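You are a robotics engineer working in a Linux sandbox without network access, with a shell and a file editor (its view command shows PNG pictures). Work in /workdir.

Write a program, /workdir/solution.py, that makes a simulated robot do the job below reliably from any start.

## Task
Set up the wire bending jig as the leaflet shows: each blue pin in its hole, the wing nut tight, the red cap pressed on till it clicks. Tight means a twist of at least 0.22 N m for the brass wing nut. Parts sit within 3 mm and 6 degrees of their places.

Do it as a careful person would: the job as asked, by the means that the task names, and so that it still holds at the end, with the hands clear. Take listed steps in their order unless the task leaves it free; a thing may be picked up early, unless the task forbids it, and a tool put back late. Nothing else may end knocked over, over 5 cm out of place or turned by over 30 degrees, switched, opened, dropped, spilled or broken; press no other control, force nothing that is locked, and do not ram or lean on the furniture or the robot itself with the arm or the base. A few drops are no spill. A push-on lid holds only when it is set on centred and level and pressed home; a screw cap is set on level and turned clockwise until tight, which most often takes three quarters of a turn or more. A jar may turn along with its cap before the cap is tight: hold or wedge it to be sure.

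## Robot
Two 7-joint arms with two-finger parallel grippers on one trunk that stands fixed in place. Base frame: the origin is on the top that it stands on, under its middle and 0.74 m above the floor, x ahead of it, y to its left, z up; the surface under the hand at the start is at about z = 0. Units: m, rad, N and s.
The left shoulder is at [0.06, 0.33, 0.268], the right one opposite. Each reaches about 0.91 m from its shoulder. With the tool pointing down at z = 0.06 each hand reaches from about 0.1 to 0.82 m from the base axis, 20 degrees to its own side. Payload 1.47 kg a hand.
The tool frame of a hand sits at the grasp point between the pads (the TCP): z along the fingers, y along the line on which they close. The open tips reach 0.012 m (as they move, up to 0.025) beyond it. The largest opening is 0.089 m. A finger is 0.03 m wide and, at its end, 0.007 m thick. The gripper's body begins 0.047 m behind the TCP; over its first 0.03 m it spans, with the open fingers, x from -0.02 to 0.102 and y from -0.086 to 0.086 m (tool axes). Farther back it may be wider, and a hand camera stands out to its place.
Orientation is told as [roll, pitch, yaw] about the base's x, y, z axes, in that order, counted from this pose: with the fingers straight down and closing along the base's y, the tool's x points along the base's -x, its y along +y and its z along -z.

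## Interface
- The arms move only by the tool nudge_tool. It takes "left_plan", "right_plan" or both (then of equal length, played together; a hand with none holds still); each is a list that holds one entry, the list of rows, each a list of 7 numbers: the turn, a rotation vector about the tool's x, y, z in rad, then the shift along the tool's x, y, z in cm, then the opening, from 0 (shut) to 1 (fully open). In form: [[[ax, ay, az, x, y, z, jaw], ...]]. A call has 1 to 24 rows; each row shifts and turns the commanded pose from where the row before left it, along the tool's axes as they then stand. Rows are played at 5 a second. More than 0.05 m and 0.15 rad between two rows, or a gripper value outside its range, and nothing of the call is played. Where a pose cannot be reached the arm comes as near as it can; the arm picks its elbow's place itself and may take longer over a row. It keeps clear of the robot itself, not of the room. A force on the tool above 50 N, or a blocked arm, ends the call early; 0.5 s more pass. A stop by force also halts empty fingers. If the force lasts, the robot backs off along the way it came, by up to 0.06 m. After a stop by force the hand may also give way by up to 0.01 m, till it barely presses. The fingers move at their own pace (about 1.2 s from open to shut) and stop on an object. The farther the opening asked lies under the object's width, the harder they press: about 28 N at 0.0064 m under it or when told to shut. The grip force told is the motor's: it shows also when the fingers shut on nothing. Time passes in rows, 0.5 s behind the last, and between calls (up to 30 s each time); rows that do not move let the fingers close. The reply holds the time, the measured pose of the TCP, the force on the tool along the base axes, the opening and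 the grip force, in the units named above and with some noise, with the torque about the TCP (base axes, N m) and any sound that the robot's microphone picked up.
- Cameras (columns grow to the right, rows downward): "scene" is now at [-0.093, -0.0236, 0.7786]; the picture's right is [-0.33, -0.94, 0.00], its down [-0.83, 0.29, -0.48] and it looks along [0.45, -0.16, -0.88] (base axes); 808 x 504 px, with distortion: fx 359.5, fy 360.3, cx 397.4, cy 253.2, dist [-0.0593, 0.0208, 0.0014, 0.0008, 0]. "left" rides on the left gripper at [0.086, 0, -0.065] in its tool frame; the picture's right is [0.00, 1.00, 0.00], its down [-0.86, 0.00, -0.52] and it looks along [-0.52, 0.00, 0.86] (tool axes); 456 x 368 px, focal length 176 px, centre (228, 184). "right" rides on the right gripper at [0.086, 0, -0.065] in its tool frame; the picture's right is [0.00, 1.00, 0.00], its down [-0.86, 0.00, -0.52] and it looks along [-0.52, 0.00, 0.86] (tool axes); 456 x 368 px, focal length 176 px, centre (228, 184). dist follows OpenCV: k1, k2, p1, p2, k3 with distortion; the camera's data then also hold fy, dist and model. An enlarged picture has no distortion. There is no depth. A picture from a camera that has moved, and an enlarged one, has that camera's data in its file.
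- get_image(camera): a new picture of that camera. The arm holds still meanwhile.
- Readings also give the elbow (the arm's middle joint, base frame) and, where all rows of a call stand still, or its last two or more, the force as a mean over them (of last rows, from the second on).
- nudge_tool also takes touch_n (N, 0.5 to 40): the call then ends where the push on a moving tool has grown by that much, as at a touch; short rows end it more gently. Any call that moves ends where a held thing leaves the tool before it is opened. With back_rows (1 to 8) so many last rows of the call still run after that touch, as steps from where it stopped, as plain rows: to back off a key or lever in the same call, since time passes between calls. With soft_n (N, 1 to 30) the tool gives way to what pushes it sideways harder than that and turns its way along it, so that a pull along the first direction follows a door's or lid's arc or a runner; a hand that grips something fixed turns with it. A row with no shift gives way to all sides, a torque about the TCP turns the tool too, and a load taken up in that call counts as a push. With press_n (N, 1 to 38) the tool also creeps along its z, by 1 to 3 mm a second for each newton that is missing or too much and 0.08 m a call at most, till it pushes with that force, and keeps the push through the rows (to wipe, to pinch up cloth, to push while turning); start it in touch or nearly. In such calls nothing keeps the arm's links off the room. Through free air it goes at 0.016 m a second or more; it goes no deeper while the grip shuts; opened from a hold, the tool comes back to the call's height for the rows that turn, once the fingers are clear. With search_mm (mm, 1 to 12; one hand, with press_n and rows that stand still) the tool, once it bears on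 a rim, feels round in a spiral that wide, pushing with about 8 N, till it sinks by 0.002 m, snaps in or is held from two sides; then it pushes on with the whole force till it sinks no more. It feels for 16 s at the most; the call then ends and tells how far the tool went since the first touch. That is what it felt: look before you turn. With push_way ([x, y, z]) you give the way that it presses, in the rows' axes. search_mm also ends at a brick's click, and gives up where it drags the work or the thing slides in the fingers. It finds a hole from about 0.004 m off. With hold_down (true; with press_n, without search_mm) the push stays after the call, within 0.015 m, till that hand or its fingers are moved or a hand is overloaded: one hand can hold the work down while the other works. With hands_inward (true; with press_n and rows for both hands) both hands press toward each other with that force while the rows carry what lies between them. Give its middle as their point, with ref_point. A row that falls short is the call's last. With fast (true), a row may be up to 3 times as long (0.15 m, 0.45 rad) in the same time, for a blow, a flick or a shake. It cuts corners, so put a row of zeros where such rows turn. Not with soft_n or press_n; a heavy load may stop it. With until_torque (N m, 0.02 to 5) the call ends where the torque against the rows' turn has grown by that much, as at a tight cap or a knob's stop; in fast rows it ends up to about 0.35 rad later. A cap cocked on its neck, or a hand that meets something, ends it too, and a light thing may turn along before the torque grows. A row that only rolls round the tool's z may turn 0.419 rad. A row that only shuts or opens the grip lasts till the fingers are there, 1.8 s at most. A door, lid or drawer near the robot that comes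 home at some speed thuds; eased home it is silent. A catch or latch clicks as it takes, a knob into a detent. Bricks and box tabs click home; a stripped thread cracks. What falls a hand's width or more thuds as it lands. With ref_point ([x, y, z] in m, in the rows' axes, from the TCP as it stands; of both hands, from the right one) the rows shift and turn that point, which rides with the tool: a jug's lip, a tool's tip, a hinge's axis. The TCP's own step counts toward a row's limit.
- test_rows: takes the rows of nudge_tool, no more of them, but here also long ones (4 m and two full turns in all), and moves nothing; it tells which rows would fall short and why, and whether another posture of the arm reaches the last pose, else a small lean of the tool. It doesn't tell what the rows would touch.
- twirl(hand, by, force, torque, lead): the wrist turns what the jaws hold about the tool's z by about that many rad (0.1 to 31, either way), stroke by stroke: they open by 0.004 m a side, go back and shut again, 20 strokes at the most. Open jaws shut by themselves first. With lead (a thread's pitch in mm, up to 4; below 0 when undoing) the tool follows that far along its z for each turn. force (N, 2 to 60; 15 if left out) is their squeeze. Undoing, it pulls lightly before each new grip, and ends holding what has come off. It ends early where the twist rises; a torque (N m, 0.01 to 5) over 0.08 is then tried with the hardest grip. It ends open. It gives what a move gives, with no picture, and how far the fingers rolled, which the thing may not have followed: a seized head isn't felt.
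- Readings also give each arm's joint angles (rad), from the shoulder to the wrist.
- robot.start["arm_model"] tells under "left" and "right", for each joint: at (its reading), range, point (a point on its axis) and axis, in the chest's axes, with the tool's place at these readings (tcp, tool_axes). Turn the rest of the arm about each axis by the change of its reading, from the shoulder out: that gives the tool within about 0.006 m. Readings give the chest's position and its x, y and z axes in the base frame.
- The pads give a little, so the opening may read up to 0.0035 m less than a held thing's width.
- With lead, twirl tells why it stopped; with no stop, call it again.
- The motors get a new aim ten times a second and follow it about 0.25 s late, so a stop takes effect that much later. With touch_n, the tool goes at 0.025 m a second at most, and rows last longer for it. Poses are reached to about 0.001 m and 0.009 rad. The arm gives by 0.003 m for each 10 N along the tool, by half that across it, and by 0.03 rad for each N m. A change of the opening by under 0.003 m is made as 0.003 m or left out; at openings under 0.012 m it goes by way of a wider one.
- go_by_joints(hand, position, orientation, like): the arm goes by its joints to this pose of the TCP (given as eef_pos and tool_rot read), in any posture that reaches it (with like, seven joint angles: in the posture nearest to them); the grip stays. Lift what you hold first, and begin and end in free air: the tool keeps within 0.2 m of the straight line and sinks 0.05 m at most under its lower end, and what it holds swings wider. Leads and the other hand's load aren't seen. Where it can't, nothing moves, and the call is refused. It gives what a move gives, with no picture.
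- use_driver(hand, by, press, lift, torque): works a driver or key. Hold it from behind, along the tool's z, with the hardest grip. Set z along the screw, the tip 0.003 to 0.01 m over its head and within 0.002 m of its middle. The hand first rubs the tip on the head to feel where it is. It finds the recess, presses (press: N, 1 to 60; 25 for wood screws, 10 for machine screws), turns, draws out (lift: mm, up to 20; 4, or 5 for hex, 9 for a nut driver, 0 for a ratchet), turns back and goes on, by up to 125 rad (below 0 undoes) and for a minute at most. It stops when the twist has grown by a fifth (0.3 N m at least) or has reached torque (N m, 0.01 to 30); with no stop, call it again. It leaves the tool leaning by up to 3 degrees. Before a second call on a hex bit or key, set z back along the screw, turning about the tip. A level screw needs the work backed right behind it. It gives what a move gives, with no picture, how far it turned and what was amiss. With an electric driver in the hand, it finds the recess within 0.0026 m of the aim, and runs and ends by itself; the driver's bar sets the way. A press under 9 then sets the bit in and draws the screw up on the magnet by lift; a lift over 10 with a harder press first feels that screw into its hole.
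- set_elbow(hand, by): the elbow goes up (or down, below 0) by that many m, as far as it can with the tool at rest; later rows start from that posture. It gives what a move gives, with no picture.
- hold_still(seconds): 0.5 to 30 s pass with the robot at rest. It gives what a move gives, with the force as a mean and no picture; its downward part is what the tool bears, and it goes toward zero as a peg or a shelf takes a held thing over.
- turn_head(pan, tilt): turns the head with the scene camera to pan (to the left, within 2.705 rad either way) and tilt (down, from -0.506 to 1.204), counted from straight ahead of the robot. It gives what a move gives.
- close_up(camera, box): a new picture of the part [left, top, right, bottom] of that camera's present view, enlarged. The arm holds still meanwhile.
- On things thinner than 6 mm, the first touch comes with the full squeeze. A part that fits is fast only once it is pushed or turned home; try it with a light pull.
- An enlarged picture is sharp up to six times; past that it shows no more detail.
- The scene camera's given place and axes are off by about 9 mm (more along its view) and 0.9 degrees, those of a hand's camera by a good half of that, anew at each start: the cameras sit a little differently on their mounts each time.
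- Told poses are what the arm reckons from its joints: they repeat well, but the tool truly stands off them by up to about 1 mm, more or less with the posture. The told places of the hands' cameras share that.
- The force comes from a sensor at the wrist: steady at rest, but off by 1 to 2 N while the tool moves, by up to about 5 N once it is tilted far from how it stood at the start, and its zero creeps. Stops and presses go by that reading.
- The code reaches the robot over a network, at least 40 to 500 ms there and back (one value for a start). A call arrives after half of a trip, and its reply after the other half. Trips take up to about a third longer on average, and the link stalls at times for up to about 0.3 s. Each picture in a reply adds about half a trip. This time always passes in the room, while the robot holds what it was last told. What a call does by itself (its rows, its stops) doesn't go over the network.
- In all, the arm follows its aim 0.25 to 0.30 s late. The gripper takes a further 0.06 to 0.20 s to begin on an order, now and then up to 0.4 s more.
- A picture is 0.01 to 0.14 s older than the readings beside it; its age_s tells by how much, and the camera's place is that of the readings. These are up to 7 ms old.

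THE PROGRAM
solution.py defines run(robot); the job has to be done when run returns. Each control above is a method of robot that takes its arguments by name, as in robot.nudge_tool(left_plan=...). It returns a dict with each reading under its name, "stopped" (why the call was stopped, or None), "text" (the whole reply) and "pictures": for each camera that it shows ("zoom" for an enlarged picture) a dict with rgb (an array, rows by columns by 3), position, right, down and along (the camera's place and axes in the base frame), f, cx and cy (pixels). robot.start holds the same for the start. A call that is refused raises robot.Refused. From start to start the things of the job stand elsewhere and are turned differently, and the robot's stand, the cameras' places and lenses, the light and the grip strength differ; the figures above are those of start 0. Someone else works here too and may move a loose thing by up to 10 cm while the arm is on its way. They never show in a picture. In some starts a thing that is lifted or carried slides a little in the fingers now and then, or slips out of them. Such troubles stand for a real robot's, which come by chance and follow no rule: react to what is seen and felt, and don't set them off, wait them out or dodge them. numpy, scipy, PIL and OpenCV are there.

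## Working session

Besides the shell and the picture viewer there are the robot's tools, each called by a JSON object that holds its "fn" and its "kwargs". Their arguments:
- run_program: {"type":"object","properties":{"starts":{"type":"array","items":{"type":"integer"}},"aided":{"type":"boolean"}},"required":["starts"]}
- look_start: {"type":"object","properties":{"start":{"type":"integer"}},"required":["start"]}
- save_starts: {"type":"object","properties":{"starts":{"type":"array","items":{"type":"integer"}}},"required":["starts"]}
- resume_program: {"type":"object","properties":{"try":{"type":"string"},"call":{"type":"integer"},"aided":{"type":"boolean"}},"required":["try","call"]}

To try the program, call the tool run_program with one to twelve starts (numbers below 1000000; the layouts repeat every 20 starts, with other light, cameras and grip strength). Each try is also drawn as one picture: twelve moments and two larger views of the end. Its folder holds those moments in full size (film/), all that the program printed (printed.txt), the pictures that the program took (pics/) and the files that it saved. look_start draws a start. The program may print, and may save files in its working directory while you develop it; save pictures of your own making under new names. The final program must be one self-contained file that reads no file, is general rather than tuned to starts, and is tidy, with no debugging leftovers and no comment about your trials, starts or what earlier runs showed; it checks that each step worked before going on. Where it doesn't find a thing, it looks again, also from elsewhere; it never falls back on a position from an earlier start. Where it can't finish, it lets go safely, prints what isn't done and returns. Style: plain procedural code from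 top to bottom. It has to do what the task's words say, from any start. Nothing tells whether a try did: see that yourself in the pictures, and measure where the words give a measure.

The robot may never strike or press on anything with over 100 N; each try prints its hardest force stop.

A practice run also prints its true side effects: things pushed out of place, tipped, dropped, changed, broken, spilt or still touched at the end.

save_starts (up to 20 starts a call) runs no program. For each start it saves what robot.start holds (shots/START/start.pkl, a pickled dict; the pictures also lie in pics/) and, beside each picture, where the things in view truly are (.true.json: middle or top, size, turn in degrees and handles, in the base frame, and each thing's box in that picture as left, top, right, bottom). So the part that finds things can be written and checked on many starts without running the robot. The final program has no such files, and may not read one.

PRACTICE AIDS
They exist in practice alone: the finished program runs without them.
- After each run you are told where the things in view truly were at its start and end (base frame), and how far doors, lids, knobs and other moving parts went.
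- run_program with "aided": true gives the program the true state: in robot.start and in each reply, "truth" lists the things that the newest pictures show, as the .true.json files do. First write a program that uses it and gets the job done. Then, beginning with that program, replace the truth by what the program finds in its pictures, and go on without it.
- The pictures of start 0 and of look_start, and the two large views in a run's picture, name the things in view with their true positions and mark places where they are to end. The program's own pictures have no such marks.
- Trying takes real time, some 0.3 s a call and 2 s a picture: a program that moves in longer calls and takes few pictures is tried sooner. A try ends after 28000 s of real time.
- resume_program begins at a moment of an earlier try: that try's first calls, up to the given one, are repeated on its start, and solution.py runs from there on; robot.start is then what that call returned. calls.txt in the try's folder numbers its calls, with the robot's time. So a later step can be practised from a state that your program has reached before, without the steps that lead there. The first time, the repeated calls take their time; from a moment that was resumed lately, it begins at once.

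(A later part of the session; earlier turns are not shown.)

```bash
cd /workdir && cat src/s03_pic.py src/s04_search.py
```

```text
# ---------------------------------------------------------------- pictures

def make_view(picture, camera, told):
    """A picture with its camera's pose as told and as corrected; tones are log brightness and two log colour ratios."""
    colours = cv2.GaussianBlur(picture["rgb"].astype(np.float32), (0, 0), 0.8) + 10
    logs = np.log(colours)
    tones = np.dstack([logs.mean(2), logs[..., [0, 2]] - logs[..., 1:2] - camera["balance"]])
    return dict(told=told, camera=told @ camera["mount"], f=picture["f"], centre=np.array([picture["cx"], picture["cy"]]) - 0.5,
                tones=tones.astype(np.float32), colours=colours, blockers=[], heights=None)


def project(view, points):
    local = apply(inverse(view["camera"]), points)
    return view["centre"] + view["f"] * local[..., :2] / np.maximum(local[..., 2:], 1e-3)


def sample(image, pixels):
    pixels = pixels.astype(np.float32)
    return cv2.remap(image, pixels[..., 0], pixels[..., 1], cv2.INTER_LINEAR, borderMode=cv2.BORDER_REPLICATE)


def in_frame(view, pixels, margin=2):
    rows, columns = view["tones"].shape[:2]
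    return ((pixels > margin) & (pixels < np.array([columns, rows]) - 1 - margin)).all(-1)


def unblocked(view, points):
    """Which points neither the fingers nor anything on the map hides in this view."""
    free, toward = np.ones(len(points), bool), view["camera"][:3, 3] - points
    for planes in view["blockers"]:
        enter, leave = ray_spans(planes, points, toward)
        free &= ~((enter < leave) & (leave > 0) & (enter < 1))
    if view["heights"] is not None:
        sights = points[:, None] + unit(toward)[:, None] * np.geomspace(3 * MM, 0.08, 20)[:, None]
        free &= (sights[..., 2] > height_at(view["heights"], sights) - MM).all(1)
    return free


def paint_map(view, paint):
    """How much each pixel looks like that paint, from 0 to 1."""
    if paint not in view:
        view[paint] = paint_of(view["tones"], paint).astype(np.float32)
    return view[paint]


def paint_of(tones, paint):
    light, red, blue = cv2.split(cv2.GaussianBlur(tones, (0, 0), 0.7))
    if paint == "blue":
        return ramp(blue - red, 0.4, 0.7) * ramp(blue, 0.1, 0.25)
    if paint == "green":
        return ramp(-red, 0.2, 0.4) * ramp(-blue, -0.05, 0.05)
    if paint == "red":
        return ramp(red + 0.8 * blue, 0.25, 0.5) * ramp(red, 0.3, 0.5)
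    if paint == "orange":
        return ramp(red, 0.4, 0.55)
    if paint == "yellow":
        return ramp(-blue - 1.3 * red, 0.12, 0.3) * ramp(red, -0.1, 0.0)
    around = np.median(light)
    neutral = ramp(np.hypot(red, blue), 0.3, 0.15)
    return neutral * (ramp(light - around, 0.05, 0.4) if paint == "white" else ramp(around - light, 0.0, 0.6))


# ---------------------------------------------------------------- fitting a shape to pictures

def edge_matches(model, frame, view, reach):
    """For each visible edge sample the best picture edge within reach (m) along its normal."""
    eye = view["camera"][:3, 3]
    index, outline = visible_edges(model, apply(inverse(frame), eye))
    points = apply(frame, model["at"][index])
    pixels = project(view, points)
    tangent = project(view, points + MM * model["along"][index] @ frame[:3, :3].T) - pixels
    scale = view["f"] / max(apply(inverse(view["camera"]), frame[:3, 3])[2], 0.05)
    size = length(tangent) / (scale * MM) * model["length"][index] / MM
    tangent = unit(tangent)
    normal = tangent[:, ::-1] * [1, -1]
    outward = project(view, points + MM * (model["n1"][index] + model["n2"][index]) @ frame[:3, :3].T) - pixels
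    normal *= np.where((normal * outward).sum(1) < 0, -1, 1)[:, None]
    keep = in_frame(view, pixels) & unblocked(view, points)
    if keep.sum() < 4:
        return None
    index, outline, points, pixels, tangent, normal, size = (a[keep] for a in (index, outline, points, pixels, tangent, normal, size))
    step = max(0.5, reach * scale / 10)
    gap = int(np.ceil(1.2 / step))
    count = int(np.ceil(reach * scale / step)) + 1
    offsets = np.arange(-count - gap, count + gap + 1) * step
    line = pixels[:, None] + offsets[None, :, None] * normal[:, None]
    spread = [tangent[:, None] * k * min(2.0, 0.4 * MM * scale) for k in (-1, 0, 1)]
    profile = sum(sample(view["colours"], line + s) for s in spread) @ np.array([[0.33, 1.3, 0], [0.33, -1.3, -1.3], [0.33, 0, 1.3]])
    change = length(profile[:, 2 * gap:] - profile[:, :-2 * gap])
    strength = change / profile[:, gap:-gap, 0]
    if "paint" in model:
        painted = sum(sample(paint_map(view, model["paint"]), line + s) for s in spread) / 3
        within, beyond = painted[:, :-2 * gap], painted[:, 2 * gap:]
        favour = (1 + np.clip(2 * (within - beyond), -0.7, 1.0)) * (1 - 0.5 * np.minimum(within, beyond))
        strength *= np.where((outline & model["painted"][index])[:, None], favour, 1)
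    offsets = offsets[gap:-gap]
    peak = (change[:, 1:-1] >= change[:, :-2]) & (change[:, 1:-1] > change[:, 2:])
    merit = np.where(peak, np.sqrt(strength[:, 1:-1]), 0) * np.exp(-(offsets[1:-1] / (reach * scale)) ** 2)
    rows, best = np.arange(len(merit)), merit.argmax(1) + 1
    before, top, after = change[rows, best - 1], change[rows, best], change[rows, best + 1]
    offset = offsets[best] + step * np.clip(0.5 * (before - after) / np.minimum(before - 2 * top + after, -1e-9), -1, 1)
    clarity = np.where(merit.max(1) > 0, ramp(strength[rows, best], 0.02, 0.12), 0)
    return dict(points=points, normal=normal, pixels=pixels, offset=offset, clarity=clarity, scale=scale,
                outline=outline, weight=size * np.where(outline, 1.0, 0.7))


def refine(model, frame, views, reaches=(3, 2, 1.4, 1, 0.7, 0.5, 0.5), hold=None):
    """Pull a pose onto the picture edges. hold is (pose, tolerances of turn and shift along the base axes)."""
    for reach in reaches:
        slopes, misses, weights = [], [], []
        for view in views:
            match = edge_matches(model, frame, view, reach * MM)
            if match is None:
                continue
            local = apply(inverse(view["camera"]), match["points"])
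            push = np.c_[match["normal"], -(match["normal"] * local[:, :2]).sum(1) / local[:, 2]] * view["f"] / local[:, 2:]
            push = push @ view["camera"][:3, :3].T / match["scale"]
            slopes.append(np.c_[np.cross(match["points"] - frame[:3, 3], push), push])
            misses.append(match["offset"] / match["scale"])
            weights.append(match["weight"] * match["clarity"])
        if not slopes:
            return frame
        slopes, misses, weights = np.vstack(slopes), np.concatenate(misses), np.concatenate(weights)
        noise = 0.35 * reach * MM
        stiffness, pull = np.diag(1 / np.array([0.3] * 3 + [0.01] * 3) ** 2), np.zeros(6)
        if hold is not None:
            firm = np.diag(1 / np.asarray(hold[1]) ** 2)
            stiffness = stiffness + firm
            pull = firm @ np.r_[turn_of(hold[0][:3, :3] @ frame[:3, :3].T), hold[0][:3, 3] - frame[:3, 3]]
        move = np.zeros(6)
        for _ in range(4):
            trust = 0.2 * weights / (1 + ((misses - slopes @ move) / noise) ** 2) / noise ** 2
            move = np.linalg.solve(slopes.T @ (slopes * trust[:, None]) + stiffness, slopes.T @ (trust * misses) + pull)
        frame = pose(frame[:3, 3] + move[3:], turn(move[:3]) @ frame[:3, :3])
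    return frame


def silhouette(view, solids):
    mask = np.zeros(view["tones"].shape[:2], np.uint8)
    for corners in solids:
        cv2.fillConvexPoly(mask, cv2.convexHull(project(view, corners).clip(-9000, 9000).round().astype(np.int32)), 1)
    return mask


def agreement(model, frame, views):
    """The lengths (mm) of a shape's edges that the pictures do and don't bear out; inner edges may well be too faint."""
    lengths = np.zeros(2)
    for view in views:
        blur = max(0.35 * MM, 1.3 * length(frame[:3, 3] - view["camera"][:3, 3]) / view["f"])
        match = edge_matches(model, frame, view, 1.5 * blur)
        if match is not None and match["outline"].any():
            near, outline = match["clarity"] * np.exp(-(match["offset"] / match["scale"] / blur) ** 2), match["outline"]
            inner = cKDTree(match["pixels"][outline]).query(match["pixels"])[0] / match["scale"] > MM + blur
            lengths += np.array([near * (outline | inner), (1 - near) * (outline + 0.3 * inner)]) @ match["weight"]
    return lengths


def settle(model, frame, views, tolerances):
    """The best of several fits that start at or near frame and keep to it within tolerances, and the share of its edges borne out."""
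    nudges = np.vstack([np.eye(6), -np.eye(6)]) * np.minimum(tolerances, [0.1] * 3 + [1.5 * MM] * 3)
    starts = [frame] + [pose(frame[:3, 3] + nudge[3:], turn(nudge[:3]) @ frame[:3, :3]) for nudge in nudges]
    fits = [refine(model, start, views, (1.4, 1, 0.7, 0.5), (frame, tolerances)) for start in starts]
    fits.append(refine(model, frame, views, hold=(frame, tolerances)))
    lengths = np.array([agreement(model, fit, views) for fit in fits])
    best = (lengths @ [1, -1]).argmax()
    return fits[best], lengths[best, 0] / max(lengths[best].sum(), 30.0)


def top_view(view, image, centre, half):
    """A map of the view spread on the level of centre, 2 mm to the cell (rows run along x), and the cells' places."""
    xs, ys = (centre[i] + np.arange(-half[i], half[i], 2 * MM) for i in (0, 1))
    points = np.dstack([*np.meshgrid(xs, ys, indexing="ij"), np.full((len(xs), len(ys)), centre[2])])
    pixels = project(view, points)
    return sample(image, pixels) * in_frame(view, pixels), points


def spot_plate(view, centre, half, yaws):
    """The plate's pose where its pattern of dark holes fits best, and how well."""
    light, points = top_view(view, view["tones"][..., 0], centre, half)
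    light = cv2.GaussianBlur(light, (0, 0), 1.0)
    around = np.min([np.roll(light, cells, axis) for cells in (-6, 6) for axis in (0, 1)], axis=0)
    dark = cv2.GaussianBlur(ramp(around - light, 0, 0.2), (0, 0), 1.0)
    best = (-1, None)
    for yaw in yaws:
        kernel = np.zeros((141, 141), np.float32)
        cells = np.round(HOLES @ about("z", yaw).T / (2 * MM)).astype(int) + 70
        kernel[cells[:, 0], cells[:, 1]] = 1 / len(HOLES)
        score = cv2.filter2D(dark, -1, kernel, borderType=cv2.BORDER_CONSTANT)
        if score.max() > best[0]:
            best = (score.max(), pose(points[np.unravel_index(score.argmax(), score.shape)], about("z", yaw)))
    return best


def find_holes(view, plate, holes, reach):
    """The numbers of the holes whose rims show within reach (m) of their expected places, and their pixels."""
    step, count = 0.25 * MM, int((HOLE_RADIUS + 2 * MM + reach) / (0.25 * MM))
    patch = (grid(*[np.arange(-count, count + 1)] * 2, [0]) * step).reshape(2 * count + 1, -1, 3)
    rim = length(patch)
    band = np.exp(-((rim - HOLE_RADIUS) / step) ** 2)
    kernels = [(band * patch[..., i] / np.maximum(rim, step) / band.sum()).astype(np.float32) for i in (0, 1)]
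    numbers, pixels = [], []
    for number, place in enumerate(holes):
        border = apply(plate, place + circle(HOLE_RADIUS / MM + 1, 0, count=8))
        if not (in_frame(view, project(view, border)).all() and unblocked(view, border).all()):
            continue
        light = cv2.GaussianBlur(sample(view["tones"][..., 0], project(view, apply(plate, place + patch))), (0, 0), 1.0)
        slopes = np.gradient(light)
        soften = np.hypot(*slopes) + 0.03
        score = sum(cv2.filter2D(s / soften, -1, k) for s, k in zip(slopes, kernels)) * (rim < reach)
        i, j = np.unravel_index(score.argmax(), score.shape)
        if score[i, j] > 0.3 and rim[i, j] < reach - 2 * step:
            top = np.maximum(score[i - 2:i + 3, j - 2:j + 3] - 0.8 * score[i, j], 0)
            middle = (patch[i - 2:i + 3, j - 2:j + 3] * top[..., None]).sum((0, 1)) / top.sum()
            numbers.append(number)
            pixels.append(project(view, apply(plate, place + middle)))
    return numbers, np.array(pixels).reshape(-1, 2)


def fit_holes(view, plate, holes, pixels):
    def misses(x):
        return (project(view, apply(plate @ pose(x[3:], turn(x[:3])), holes)) - pixels).ravel()
    x = least_squares(misses, np.zeros(6), loss="soft_l1", f_scale=0.3).x
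    return plate @ pose(x[3:], turn(x[:3]))


def trial_turns(symmetry):
    """Orientations that cover all the ways in which a part can lie."""
    if symmetry == "flat":
        return np.concatenate([about("z", np.radians(np.arange(0, 360, 2))) @ about("y", pitch) for pitch in (0, -0.1, 0.1)])
    axes = sphere_points(300 if symmetry in ("round", "ends") else 110)
    axes = np.vstack([UP, axes])
    axes = axes[axes[:, 2] > -0.05] if symmetry == "ends" else axes
    spins = {"half": np.arange(0, np.pi, np.pi / 10), "none": np.arange(0, 2 * np.pi, np.pi / 10)}.get(symmetry, [0.0])
    tilts = turn(unit(np.cross(UP, axes)) * np.arccos(axes[:, 2:]))
    return np.concatenate([tilts @ about("z", spin) for spin in spins])


def templates(model):
    """For many lines of sight: edge samples, points inside the painted outline and points just outside it."""
    if "templates" not in model:
        sights, rows, chance = sphere_points(260), [], np.random.default_rng(0)
        for sight in sights:
            index, outline = visible_edges(model, sight)
            size = model["length"][index] * np.linalg.norm(np.cross(model["along"][index], sight), axis=1) * np.where(outline, 1.0, 0.6)
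            edge = index[np.searchsorted(np.cumsum(size), (np.arange(40) + 0.5) / 40 * size.sum())]
            border = np.cumsum(size * (outline & model["painted"][index]) + 1e-9)
            rim = index[np.searchsorted(border, (np.arange(14) + 0.5) / 14 * border[-1])]
            out = unit(np.cross(model["along"][rim], sight))
            out *= np.sign((out * (model["n1"][rim] + model["n2"][rim])).sum(1))[:, None]
            rows.append((model["at"][edge], model["along"][edge], model["at"][rim] - 2.2 * MM * out, model["at"][rim] + 2.2 * MM * out))
        model["templates"] = (cKDTree(sights), *(np.array(column) for column in zip(*rows)))
    return model["templates"]


def evidence(view, paint, centre, count):
    """The view re-aimed at centre, a mm to the pixel: eight maps of edges by direction, then paint and its lack."""
    eye = view["camera"][:3, 3]
    sight = unit(centre - eye)
    right = unit(np.cross(view["camera"][:3, 1], sight))
    axes = np.array([right, np.cross(sight, right), sight])
    steps = (np.arange(-2 * count, 2 * count + 2) - 0.5) * 0.5 * MM
    pixels = project(view, centre + steps[None, :, None] * axes[0] + steps[:, None, None] * axes[1])
    inside = in_frame(view, pixels).astype(np.float32)
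    tones = cv2.GaussianBlur(sample(view["tones"], pixels), (0, 0), 0.8)
    down, across = np.gradient(tones, axis=(0, 1))
    xx, xy, yy = (across * across).sum(2), (across * down).sum(2), (down * down).sum(2)
    heading, strength = 0.5 * np.arctan2(2 * xy, xx - yy), np.sqrt(xx + yy)
    strength = ramp(strength - 0.8 * cv2.GaussianBlur(strength, (0, 0), 3), 0.0, 0.03) * inside
    size, spread = (2 * count + 1,) * 2, cv2.getStructuringElement(cv2.MORPH_ELLIPSE, (5, 5))
    maps = [cv2.GaussianBlur(cv2.dilate((strength * np.cos(heading - k * np.pi / 8) ** 8).astype(np.float32), spread), (0, 0), 1.5) for k in range(8)]
    painted = sample(paint_map(view, paint), pixels) * inside
    maps += [painted, 1 - painted]
    return np.array([cv2.resize(m, size, interpolation=cv2.INTER_AREA) for m in maps]), axes, np.linalg.norm(centre - eye)


def search(model, views, centre, spread, count=10):
    """The few most promising poses of a part within spread (m) of centre."""
    turns = trial_turns(model["symmetry"])
    tree, edges, tangents, inner, outer = templates(model)
    reach = int(spread / (2 * MM))
    half = int(model["radius"] / MM * 1.3) + 4 * reach + 6
    places = grid(*[np.arange(-reach, reach + 1)] * 3) * 2 * MM
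    places = places[length(places) <= spread]
    total = np.zeros((len(turns), len(places)), np.float32)
    for view in views:
        maps, axes, distance = evidence(view, model["paint"], centre, half)
        nearest = tree.query(-axes[2] @ turns)[1]
        local = np.concatenate([edges[nearest], inner[nearest], outer[nearest]], 1) @ (axes @ turns).transpose(0, 2, 1)
        cells = np.round(local[..., :2] * distance / (distance + local[..., 2:]) / MM).astype(int).clip(2 * reach - half, half - 2 * reach) + half - 2 * reach
        flat = tangents[nearest] @ (axes @ turns).transpose(0, 2, 1)
        layer = np.c_[np.round(np.arctan2(flat[..., 0], -flat[..., 1]) * 8 / np.pi).astype(int) % 8,
                      np.full(inner[nearest].shape[:2], 8), np.full(outer[nearest].shape[:2], 9)]
        windows = np.lib.stride_tricks.sliding_window_view(maps, (4 * reach + 1,) * 2, axis=(1, 2))
        response = np.zeros((len(turns), 4 * reach + 1, 4 * reach + 1), np.float32)
        for k in range(layer.shape[1]):
            response += windows[layer[:, k], cells[:, k, 1], cells[:, k, 0]]
        shifts = np.round(places @ axes[:2].T / MM).astype(int).clip(-2 * reach, 2 * reach) + 2 * reach
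        total += response[:, shifts[:, 1], shifts[:, 0]]
    chosen = []
    for number in np.argsort(-total.max(1))[:300]:
        frame = pose(centre + places[total[number].argmax()], turns[number])
        if all(turn_apart(model, frame, other) > 0.45 for other in chosen):
            chosen.append(frame)
            if len(chosen) == count:
                break
    return chosen


def turn_apart(model, a, b):
    """The angle between two poses of a part, its symmetry aside."""
    if model["symmetry"] in ("round", "ends"):
        angle = angle_between(a[:3, 2], b[:3, 2])
        return min(angle, np.pi - angle) if model["symmetry"] == "ends" else angle
    spins = (0, np.pi) if model["symmetry"] == "half" else (0,)
    return min(np.linalg.norm(turn_of(a[:3, :3].T @ b[:3, :3] @ about("z", spin))) for spin in spins)


def likeness(model, frame, views, by_paint):
    """From 0 to 1: how well the pictures bear out a part's edges and, for that share, its paint ending at its outline."""
    tree, _, _, inner, outer = templates(model)
    contrasts = []
    for view in views:
        nearest = tree.query(unit(apply(inverse(frame), view["camera"][:3, 3])))[1]
        inside, outside = apply(frame, inner[nearest]), apply(frame, outer[nearest])
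        seen = in_frame(view, project(view, inside)) & unblocked(view, (inside + outside) / 2)
        painted = sample(paint_map(view, model["paint"]), project(view, np.array([inside, outside])))
        contrasts += list((painted[0] - painted[1])[seen])
    found, missed = agreement(model, frame, views)
    return found / max(found + missed, 45.0) * (1 - by_paint * ramp(np.sum(contrasts) / max(len(contrasts), 6), 0.5, 0.0))


def cap_ends(frame, views):
    """Above 0 if the views show a cap's dark bore at its lower end or none at its upper end, below 0 if the other way round."""
    total = 0.0
    for view in views:
        facing_up = unit(view["camera"][:3, 3] - frame[:3, 3]) @ frame[:3, 2]
        rings = apply(frame, np.array([circle(radius, 7 if facing_up > 0 else -8) for radius in (3, 9)]))
        middle, rim = np.median(sample(view["tones"][..., 0], project(view, rings)), axis=1)
        total -= facing_up * np.clip(rim - middle - 0.15, -0.15, 0.15) / 0.15
    return total


def landings(model, frame, view, floor):
    """The poses along the line of sight at which a part comes to lie on the floor map."""
    frames = shifted(frame, np.arange(-80, 60)[:, None] * MM * unit(frame[:3, 3] - view["camera"][:3, 3]))
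    clear = headroom(floor, frames, model["corners"]) > -0.5 * MM
    return list(frames[:-1][clear[:-1] & ~clear[1:]]) or [frame]


def locate(model, views, centre, spread, floor=None):
    """The pose of a part near centre that fits the views best, and its likeness. With a floor map, one view will do."""
    def polish(frame, reaches):
        if floor is None:
            return refine(model, frame, views, reaches)
        for reach in reaches:
            frame = min(landings(model, frame, views[0], floor), key=lambda other: apart(other, frame))
            frame = refine(model, frame, views, [reach], hold=(frame, [9, 9, 9, 9, 9, MM]))
        return frame

    def merit(frame):
        upright = floor is not None and abs(frame[2, 2]) > 0.995
        ends = 50 * cap_ends(frame, views) if model is PARTS["cap"] and floor is None else 0
        return agreement(model, frame, views) @ [1.0 + 0.08 * upright, -1.0] + ends

    frames = search(model, views, centre, spread)
    if floor is not None:
        frames = [landing for frame in frames for landing in landings(model, frame, views[0], floor)]
    frames = sorted((polish(frame, (4, 3, 2, 1.4, 1)) for frame in frames), key=merit)
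    best = max((polish(frame, (2, 1.4, 1, 0.7, 0.5)) for frame in frames[-3:]), key=merit)
    if floor is None:
        best = max([best] + [polish(best @ twin, (3, 2, 1.4, 1, 0.7, 0.5)) for twin in model.get("twins", ())], key=merit)
        best = settle(model, best, views, [1.0] * 3 + [0.02] * 3)[0]
    return best, likeness(model, best, views, 0.35 if floor is None else 0.6)
```

```bash
cd /workdir && cat src/s05_arm.py src/s06_move.py
```

```text
# ---------------------------------------------------------------- the room as a map of heights, a mm to the cell

MAP_CORNER = np.array([-0.2, -0.95])
MAP_CELLS = (1050, 1900)
SIDE_ROOMS = (2, 5, 10)
UNSEEN = [box((680, 860), (-950, 950), (0, 1500)), box((150, 680), (-800, 800), (0, 140))]


def stamp(heights, corners):
    """Raise the map to the top of a solid."""
    low = np.clip(((corners.min(0)[:2] - MAP_CORNER) / MM).astype(int), 0, MAP_CELLS)
    high = np.clip(((corners.max(0)[:2] - MAP_CORNER) / MM).astype(int) + 2, 0, MAP_CELLS)
    cells = grid(np.arange(low[0], high[0]), np.arange(low[1], high[1]), [0]) * MM + np.r_[MAP_CORNER, 0]
    enter, leave = ray_spans(faces(corners), cells, UP[None])
    patch = heights[low[0]:high[0], low[1]:high[1]]
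    np.maximum(patch, np.where(enter < leave, leave, 0).reshape(patch.shape), out=patch)


def height_at(heights, points):
    cells = ((points[..., :2] - MAP_CORNER) / MM + 0.5).astype(int)
    return heights[cells[..., 0].clip(0, MAP_CELLS[0] - 1), cells[..., 1].clip(0, MAP_CELLS[1] - 1)]


def disc(radius):
    return cv2.getStructuringElement(cv2.MORPH_ELLIPSE, (2 * radius + 1,) * 2)


def solids_of(job, without=None):
    """The solids of every known part but one."""
    return [apply(part["frame"], corners) for part in job["parts"] if part is not without and part["frame"] is not None
            for corners in PARTS[part["kind"]]["solids"]]


def heights_of(job, without=None):
    heights = job["ground"].copy()
    for corners in solids_of(job, without):
        stamp(heights, corners)
    return heights


def room_of(job, without=None):
    """The map as it is, widened by each of SIDE_ROOMS, and widened by the radius of an arm."""
    heights = heights_of(job, without)
    near = np.dstack([cv2.dilate(heights, disc(side)) for side in SIDE_ROOMS])
    wide = cv2.resize(cv2.dilate(near[::10, ::10, -1], disc(5)), MAP_CELLS[::-1], interpolation=cv2.INTER_NEAREST)
    return dict(bare=heights, near=near, wide=wide)


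def headroom(heights, frames, points, needs=0.0):
    """For each frame, the least height of its points over the map."""
    placed = apply(frames, points)
    return (placed[..., 2] - height_at(heights, placed) - needs).min(-1)


# ---------------------------------------------------------------- the arms

DOWNWARD = np.diag([-1.0, 1.0, -1.0])
MAST = (np.array([[0.0, 0.0, 0.0]]), np.array([[-0.06, 0.0, 0.8]]), np.array([0.06]))
LINK_RADII = np.array([0.06, 0.06, 0.06, 0.055, 0.06, 0.055, 0.055, 0.05, 0.045])
OPEN_HAND = np.vstack([skin(np.vstack(finger_solids(WIDEST)), 12 * MM)] + [skin(np.array(solid), 20 * MM) for solid in BODY])
PARKING = np.array([1.1, -0.25, -2.8, 1.75, 0.0, 1.2, 0.0])


def facing(yaw, pitch=0.0):
    """The tool's axes with its camera on the side that yaw points away from, raised by pitch."""
    return about("z", yaw) @ about("y", pitch) @ DOWNWARD


def arm_of(start, hand):
    model, chest = start["arm_model"][hand], pose(start["chest position"], np.array(start["chest axes"]).T)
    axes = unit(np.array(model["axis"]) @ chest[:3, :3].T)
    return dict(hand=hand, at=np.array(model["at"]), limits=np.array(model["range"]), points=apply(chest, model["point"]),
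                axes=axes, crosses=np.cross(np.eye(3), axes[:, None]),
                tool=chest @ pose(model["tcp"], np.array(model["tool_axes"]).T))


def chain(arm, angles):
    """For rows of joint angles: the tool's poses, and a point on each joint's axis with its direction."""
    change = (angles - arm["at"])[..., None, None]
    turns = np.eye(3) + np.sin(change) * arm["crosses"] + (1 - np.cos(change)) * (arm["crosses"] @ arm["crosses"])
    turned, offset, points, axes = np.tile(np.eye(3), (len(angles), 1, 1)), 0, [], []
    for joint in range(7):
        points.append(turned @ arm["points"][joint] + offset)
        axes.append(turned @ arm["axes"][joint])
        turned = turned @ turns[:, joint]
        offset = points[-1] - turned @ arm["points"][joint]
    return pose(offset, turned) @ arm["tool"], np.stack(points, 1), np.stack(axes, 1)


def plain_posture(arm, tools):
    """A first guess of the joint angles: the elbow up, the arm turned toward the wrist."""
    wrists = tools[:, :3, 3] - 0.25 * tools[:, :3, 2] - arm["points"][0]
    angles = np.tile([0.0, -0.2, 0.0, 2.1, 0.0, 1.1, 0.0], (len(tools), 1))
    angles[:, 0] = np.arctan2(wrists[:, 1], wrists[:, 0]) * arm["axes"][0, 2]
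    reached, _, axes = chain(arm, angles)
    angles[:, 6] = np.arctan2((np.cross(reached[:, :3, 1], tools[:, :3, 1]) * axes[:, 6]).sum(1),
                              (reached[:, :3, 1] * tools[:, :3, 1]).sum(1))
    return angles


def solve(arm, tools, near=None, spare=0.08):
    """Joint angles for a stack of tool poses, and which of them reach their pose with that much of the joints' ranges to spare."""
    angles = plain_posture(arm, tools) if near is None else np.tile(near, (len(tools), 1))
    damping = np.diag([1, 1, 4, 1, 2, 1, 1]) * 2e-4
    for _ in range(16):
        reached, points, axes = chain(arm, angles)
        miss = np.c_[tools[:, :3, 3] - reached[:, :3, 3], 0.3 * turn_of(tools[:, :3, :3] @ np.swapaxes(reached[:, :3, :3], 1, 2))]
        slopes = np.concatenate([np.cross(axes, reached[:, None, :3, 3] - points), 0.3 * axes], 2)
        step = np.linalg.solve(slopes @ np.swapaxes(slopes, 1, 2) + damping, slopes @ miss[..., None])[..., 0]
        angles = angles + step / np.maximum(np.abs(step).max(1, keepdims=True) / 0.4, 1)
    if near is None:
        angles[:, 6] = (angles[:, 6] + np.pi) % (2 * np.pi) - np.pi
    slack = np.minimum(angles - arm["limits"][:, 0], arm["limits"][:, 1] - angles).min(1)
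    return angles, (length(miss) < MM) & (slack > spare)


def skeleton(arm, angles):
    """The tool's poses and the ends of the arm's links, from its foot to its flange."""
    tools, points, axes = chain(arm, angles)
    bend = points[:, 4] + axes[:, 4] * ((points[:, 3] - points[:, 4]) * axes[:, 4]).sum(1, keepdims=True)
    upward, aside = points[:, 2] - points[:, 0], points[:, 0] + 0.075 * axes[:, 1] * arm["axes"][0, 2]
    ends = [points[:, 0] * [1, 1, 0], points[:, 0], aside, aside + 0.4 * upward, points[:, 0] + 0.7 * upward, points[:, 3], bend, points[:, 4],
            tools[:, :3, 3] - 0.27 * tools[:, :3, 2], tools[:, :3, 3] - 0.17 * tools[:, :3, 2]]
    return tools, np.stack(ends, 1)


def gaps(points, starts, ends, radii):
    """Distances from points (..., n, 3) to the nearest of some capsules (..., m, 3)."""
    spans, offsets = (ends - starts)[..., None, :, :], points[..., None, :] - starts[..., None, :, :]
    share = np.clip((offsets * spans).sum(-1) / (spans * spans).sum(-1), 0, 1)
    return (length(offsets - share[..., None] * spans) - radii).min(-1)


def foot_room(job, tools):
    """How far each tool pose keeps off the arms' feet, where the robot reckons with its fingers wide open."""
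    spare = np.full(len(tools), 0.1)
    for hand in HANDS:
        foot = job[hand]["points"][0, :2]
        near = length(tools[:, :2, 3] - foot) < 0.3
        placed = apply(tools[near], OPEN_HAND)
        spare[near] = (length(placed[..., :2] - foot) - np.interp(placed[..., 2], (0.08, 0.12), (0.074, 0.064))).min(1)
    return spare


def arm_room(job, hand, angles, room):
    """For rows of joint angles, how far the arm keeps off the room, itself and the parked other arm."""
    other = job[other_hand(hand)]
    tools, ends = skeleton(job[hand], angles)
    parked = skeleton(other, PARKING[None])[1][0]
    starts, stops, radii = np.vstack([parked[:-1], MAST[0]]), np.vstack([parked[1:], MAST[1]]), np.r_[LINK_RADII, MAST[2]]
    links = np.concatenate([ends[:, 5:], (ends[:, 4:-1] + ends[:, 5:]) / 2], 1)
    girths = np.tile(LINK_RADII[4:], 2)
    gripper = apply(tools, gripper_points(0.02, WIDEST)[0][::16])
    own = ends[:, :5], ends[:, 1:6], LINK_RADII[:5]
    return np.min([(links[..., 2] - height_at(room["wide"], links) - girths).min(1),
                   (gaps(links, starts, stops, radii) - girths).min(1), gaps(gripper, starts, stops, radii).min(1),
                   gaps(gripper, *own).min(1), (gaps(ends[:, 7:], *own) - LINK_RADII[6:]).min(1), foot_room(job, tools)], axis=0)


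def other_hand(hand):
    return HANDS[1 - HANDS.index(hand)]


def reach_costs(job, hand, tools, room):
    """How awkward each tool pose is for the hand, there and a little above (infinite if out of reach), and its angles."""
    costs = np.zeros(len(tools))
    for lift in (0.07, 0.0):
        angles, reached = solve(job[hand], shifted(tools, lift * UP))
        spare = arm_room(job, hand, angles, room)
        costs += np.where(reached & (spare > 0.008), 2 * ramp(spare, 0.05, 0.008) + 2 * ramp(spare, 0.013, 0.008), np.inf)
    costs += 1.5 * ramp(np.abs(angles[:, 5]), 0.35, 0.1) + ramp(np.abs(angles[:, 6]), 2.4, 3.0) + 0.3 * np.abs(angles[:, 4])
    costs += 2 * ramp(angles[:, 3], 2.98, 3.05)
    costs += 1.5 * ramp(length(tools[:, :2, 3] - job[hand]["points"][0, :2]), 0.45, 0.85)
    for who, tool in job["refused"]:
        alike = (apart(tools, tool) < 0.1) & (length(turn_of(tools[:, :3, :3] @ tool[:3, :3].T)) < 0.5)
        costs += 4 * alike * (who == hand)
    return costs, angles


# ---------------------------------------------------------------- moving

def note(job, reply):
    job["now"] = reply
    job["snapped"] |= "snap" in str(reply.get("heard"))
    return reply


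def tool_of(job, hand):
    now = job["now"]
    return pose(now[hand + "_eef_pos"], Rotation.from_euler("xyz", now[hand + "_tool_rot"]).as_matrix() @ DOWNWARD)


def joints_of(job, hand):
    return np.array(job["now"][hand + "_joint angles"])


def opening_of(job, hand):
    return job["now"][hand + "_opening"]


def play(job, hand, rows, **options):
    """Play rows of a turn (rad) and a shift (m) in the tool's axes with the opening last asked; returns the reply."""
    plan = [[*map(float, row[:3]), *map(float, 100 * np.array(row[3:])), float(job[hand]["jaw"] / WIDEST)] for row in rows]
    return note(job, job["robot"].nudge_tool(**{hand + "_plan": [plan]}, **options))


def slide(job, hand, goal, pace=0.03, **options):
    """Move the tool straight to goal by pace (m) a row; tells whether it got there."""
    arm = job[hand]
    spin, way = turn_of(arm["aim"][:3, :3].T @ goal[:3, :3]), goal[:3, 3] - arm["aim"][:3, 3]
    count = int(np.clip(np.ceil(max(length(way) / pace, length(spin) / 0.12)), 1, 24))
    rows = [[*spin / count, *way / count @ arm["aim"][:3, :3] @ turn(spin * k / count)] for k in range(count)]
    stopped = play(job, hand, rows, **options)["stopped"]
    there = not stopped and apart(tool_of(job, hand), goal) < 3 * MM
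    arm["aim"] = goal if there else tool_of(job, hand)
    return there


def from_foot(job, place):
    """The level way to a place from the nearer of the arms' feet."""
    return min(((place - job[hand]["points"][0]) * [1, 1, 0] for hand in HANDS), key=length)


def rise(job, hand, by, pace=0.03, **options):
    """Lift the tool, edging outward where the robot holds it off an arm's foot; tells whether it got that high."""
    goal = shifted(job[hand]["aim"], by * UP)
    outward = 4 * MM * unit(from_foot(job, goal[:3, 3]))
    for _ in range(4):
        if slide(job, hand, goal, pace, **options):
            return True
        if job["now"]["stopped"] or not slide(job, hand, shifted(job[hand]["aim"], outward), touch_n=8):
            return False
        goal = shifted(goal, outward)
    return False


def set_jaw(job, hand, opening):
    """Open or shut the fingers and wait for them."""
    if opening != job[hand]["jaw"]:
        job[hand]["jaw"] = min(opening, WIDEST)
        play(job, hand, np.zeros((3, 6)))


def swing(job, hand, goal, angles, splits=2):
    """Go by the joints to goal, in halves if the whole is refused; tells whether the tool got there."""
    orientation = Rotation.from_matrix(goal[:3, :3] @ DOWNWARD).as_euler("xyz")
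    try:
        reply = note(job, job["robot"].go_by_joints(hand=hand, position=goal[:3, 3].tolist(),
                                                    orientation=orientation.tolist(), like=angles.tolist()))
    except job["robot"].Refused:
        middle = (joints_of(job, hand) + angles) / 2
        halves = (chain(job[hand], middle[None])[0][0], middle), (goal, angles)
        return splits > 0 and all(swing(job, hand, *half, splits - 1) for half in halves)
    there = not reply["stopped"] and apart(tool_of(job, hand), goal) < 3 * MM
    job[hand]["aim"] = goal if there else tool_of(job, hand)
    return there


def swing_is_clear(job, hand, start, end, room):
    """Whether the joints can go straight from start to end with gripper, load and arm clear of everything."""
    arm = job[hand]
    path = np.linspace(start, end, int(np.abs(end - start).max() / 0.03) + 3)
    points = gripper_points(round(opening_of(job, hand), 2))[0]
    if arm["held"] is not None:
        points = np.vstack([points, apply(arm["hold"], PARTS[arm["held"]["kind"]]["skin"])])
    if headroom(room["near"][..., -1], chain(arm, path)[0], points).min() < 0.014:
        return False
    spare = arm_room(job, hand, path, room)
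    return spare.min() > min(0.004, spare[0] - MM)


def legs(arm, start, end):
    """A straight move of the joints, cut into pieces in which the tool strays little from a line."""
    places = chain(arm, np.linspace(start, end, 21))[0][:, :3, 3]
    stray = gaps(places, places[:1], places[-1:] + 1e-6, 0.0).max() / 0.13
    sink = (min(places[0, 2], places[-1, 2]) - places[:, 2].min()) / 0.03
    angles = np.linspace(start, end, int(np.sqrt(max(stray, sink))) + 2)[1:]
    return list(zip(chain(arm, angles)[0], angles))


def route(job, hand, goal, angles, room):
    """The lowest clear way to goal: a pose straight above the tool, then poses to go to by the joints with their angles."""
    arm, here, joints = job[hand], job[hand]["aim"], joints_of(job, hand)
    levels = np.arange(0.0, 0.36, 0.025)
    starts, ends = (shifted(tool, np.maximum(levels - tool[2, 3], 0)[:, None] * UP) for tool in (here, goal))
    (first, first_fine), (last, last_fine) = solve(arm, starts, joints, 0.01), solve(arm, ends, angles)
    first_fine |= apart(starts, here) == 0
    for k in np.flatnonzero(first_fine & last_fine):
        if swing_is_clear(job, hand, first[k], last[k], room):
            return starts[k], legs(arm, first[k], last[k])[:-1] + [(ends[k], last[k])]
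    for posture in ([-0.2, 0.0, 2.1, 0.0, 1.1], [-0.4, 0.0, 1.9, 0.0, 1.55]):
        for share in (0.5, 0.2, 0.8):
            middle = np.r_[(joints[0] + joints[2]) * (1 - share) + (angles[0] + angles[2]) * share, posture, (joints[6] + angles[6]) / 2]
            up = next((k for k in np.flatnonzero(first_fine) if swing_is_clear(job, hand, first[k], middle, room)), None)
            down = next((k for k in np.flatnonzero(last_fine) if swing_is_clear(job, hand, middle, last[k], room)), None)
            if up is not None and down is not None:
                return starts[up], legs(arm, first[up], middle) + legs(arm, middle, last[down])[:-1] + [(ends[down], last[down])]
    return None, []


def travel(job, hand, goal, angles, room):
    """Take the tool through free air to goal, the other arm parked first; tells whether it got there."""
    if goal is not job[hand]["park"]:
        park(job, other_hand(hand))
    job[hand]["parked"] = False
    above, stages = route(job, hand, goal, angles, room)
    if above is None and job[hand]["aim"][2, 3] < 0.2:
        rise(job, hand, 0.06)
        above, stages = route(job, hand, goal, angles, room)
    there = (above is not None
             and (apart(above, job[hand]["aim"]) < MM or slide(job, hand, above))
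             and all(swing(job, hand, *stage) for stage in stages)
             and (apart(goal, job[hand]["aim"]) < MM or slide(job, hand, goal, 0.02)))
    if not there:
        job["refused"].append((hand, goal))
    return there


def park(job, hand):
    """Swing an arm out to its own side, clear of the work and of the scene camera's view."""
    arm = job[hand]
    if not arm["parked"] and not travel(job, hand, arm["park"], PARKING, room_of(job)):
        rise(job, hand, max(0.3 - arm["aim"][2, 3], 0.02))
        if not swing(job, hand, arm["park"], PARKING):
            raise RuntimeError(f"the {hand} arm cannot get out of the way")
    arm["parked"] = True


def new_job(robot):
    job = dict(robot=robot, now=robot.start, refused=[], mirages=[], snapped=False, stale=True, ground=np.zeros(MAP_CELLS, np.float32),
               parts=[dict(kind=kind, frame=None, done=None, rest=np.inf, fails=0) for _, kind, _ in STEPS])
    for corners in UNSEEN:
        stamp(job["ground"], corners)
    for name in HANDS + ("scene",):
        picture = robot.start["pictures"][name]
        lens = dict(f=picture["f"], centre=np.array([picture["cx"], picture["cy"]]), size=np.array(picture["rgb"].shape[1::-1]))
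        job[name] = dict(lens=lens, mount=np.eye(4), balance=np.zeros(2))
    for hand in HANDS:
        arm = arm_of(robot.start, hand)
        job[hand].update(arm, park=chain(arm, PARKING[None])[0][0], parked=False, aim=tool_of(job, hand), jaw=WIDEST, held=None)
    return job
```

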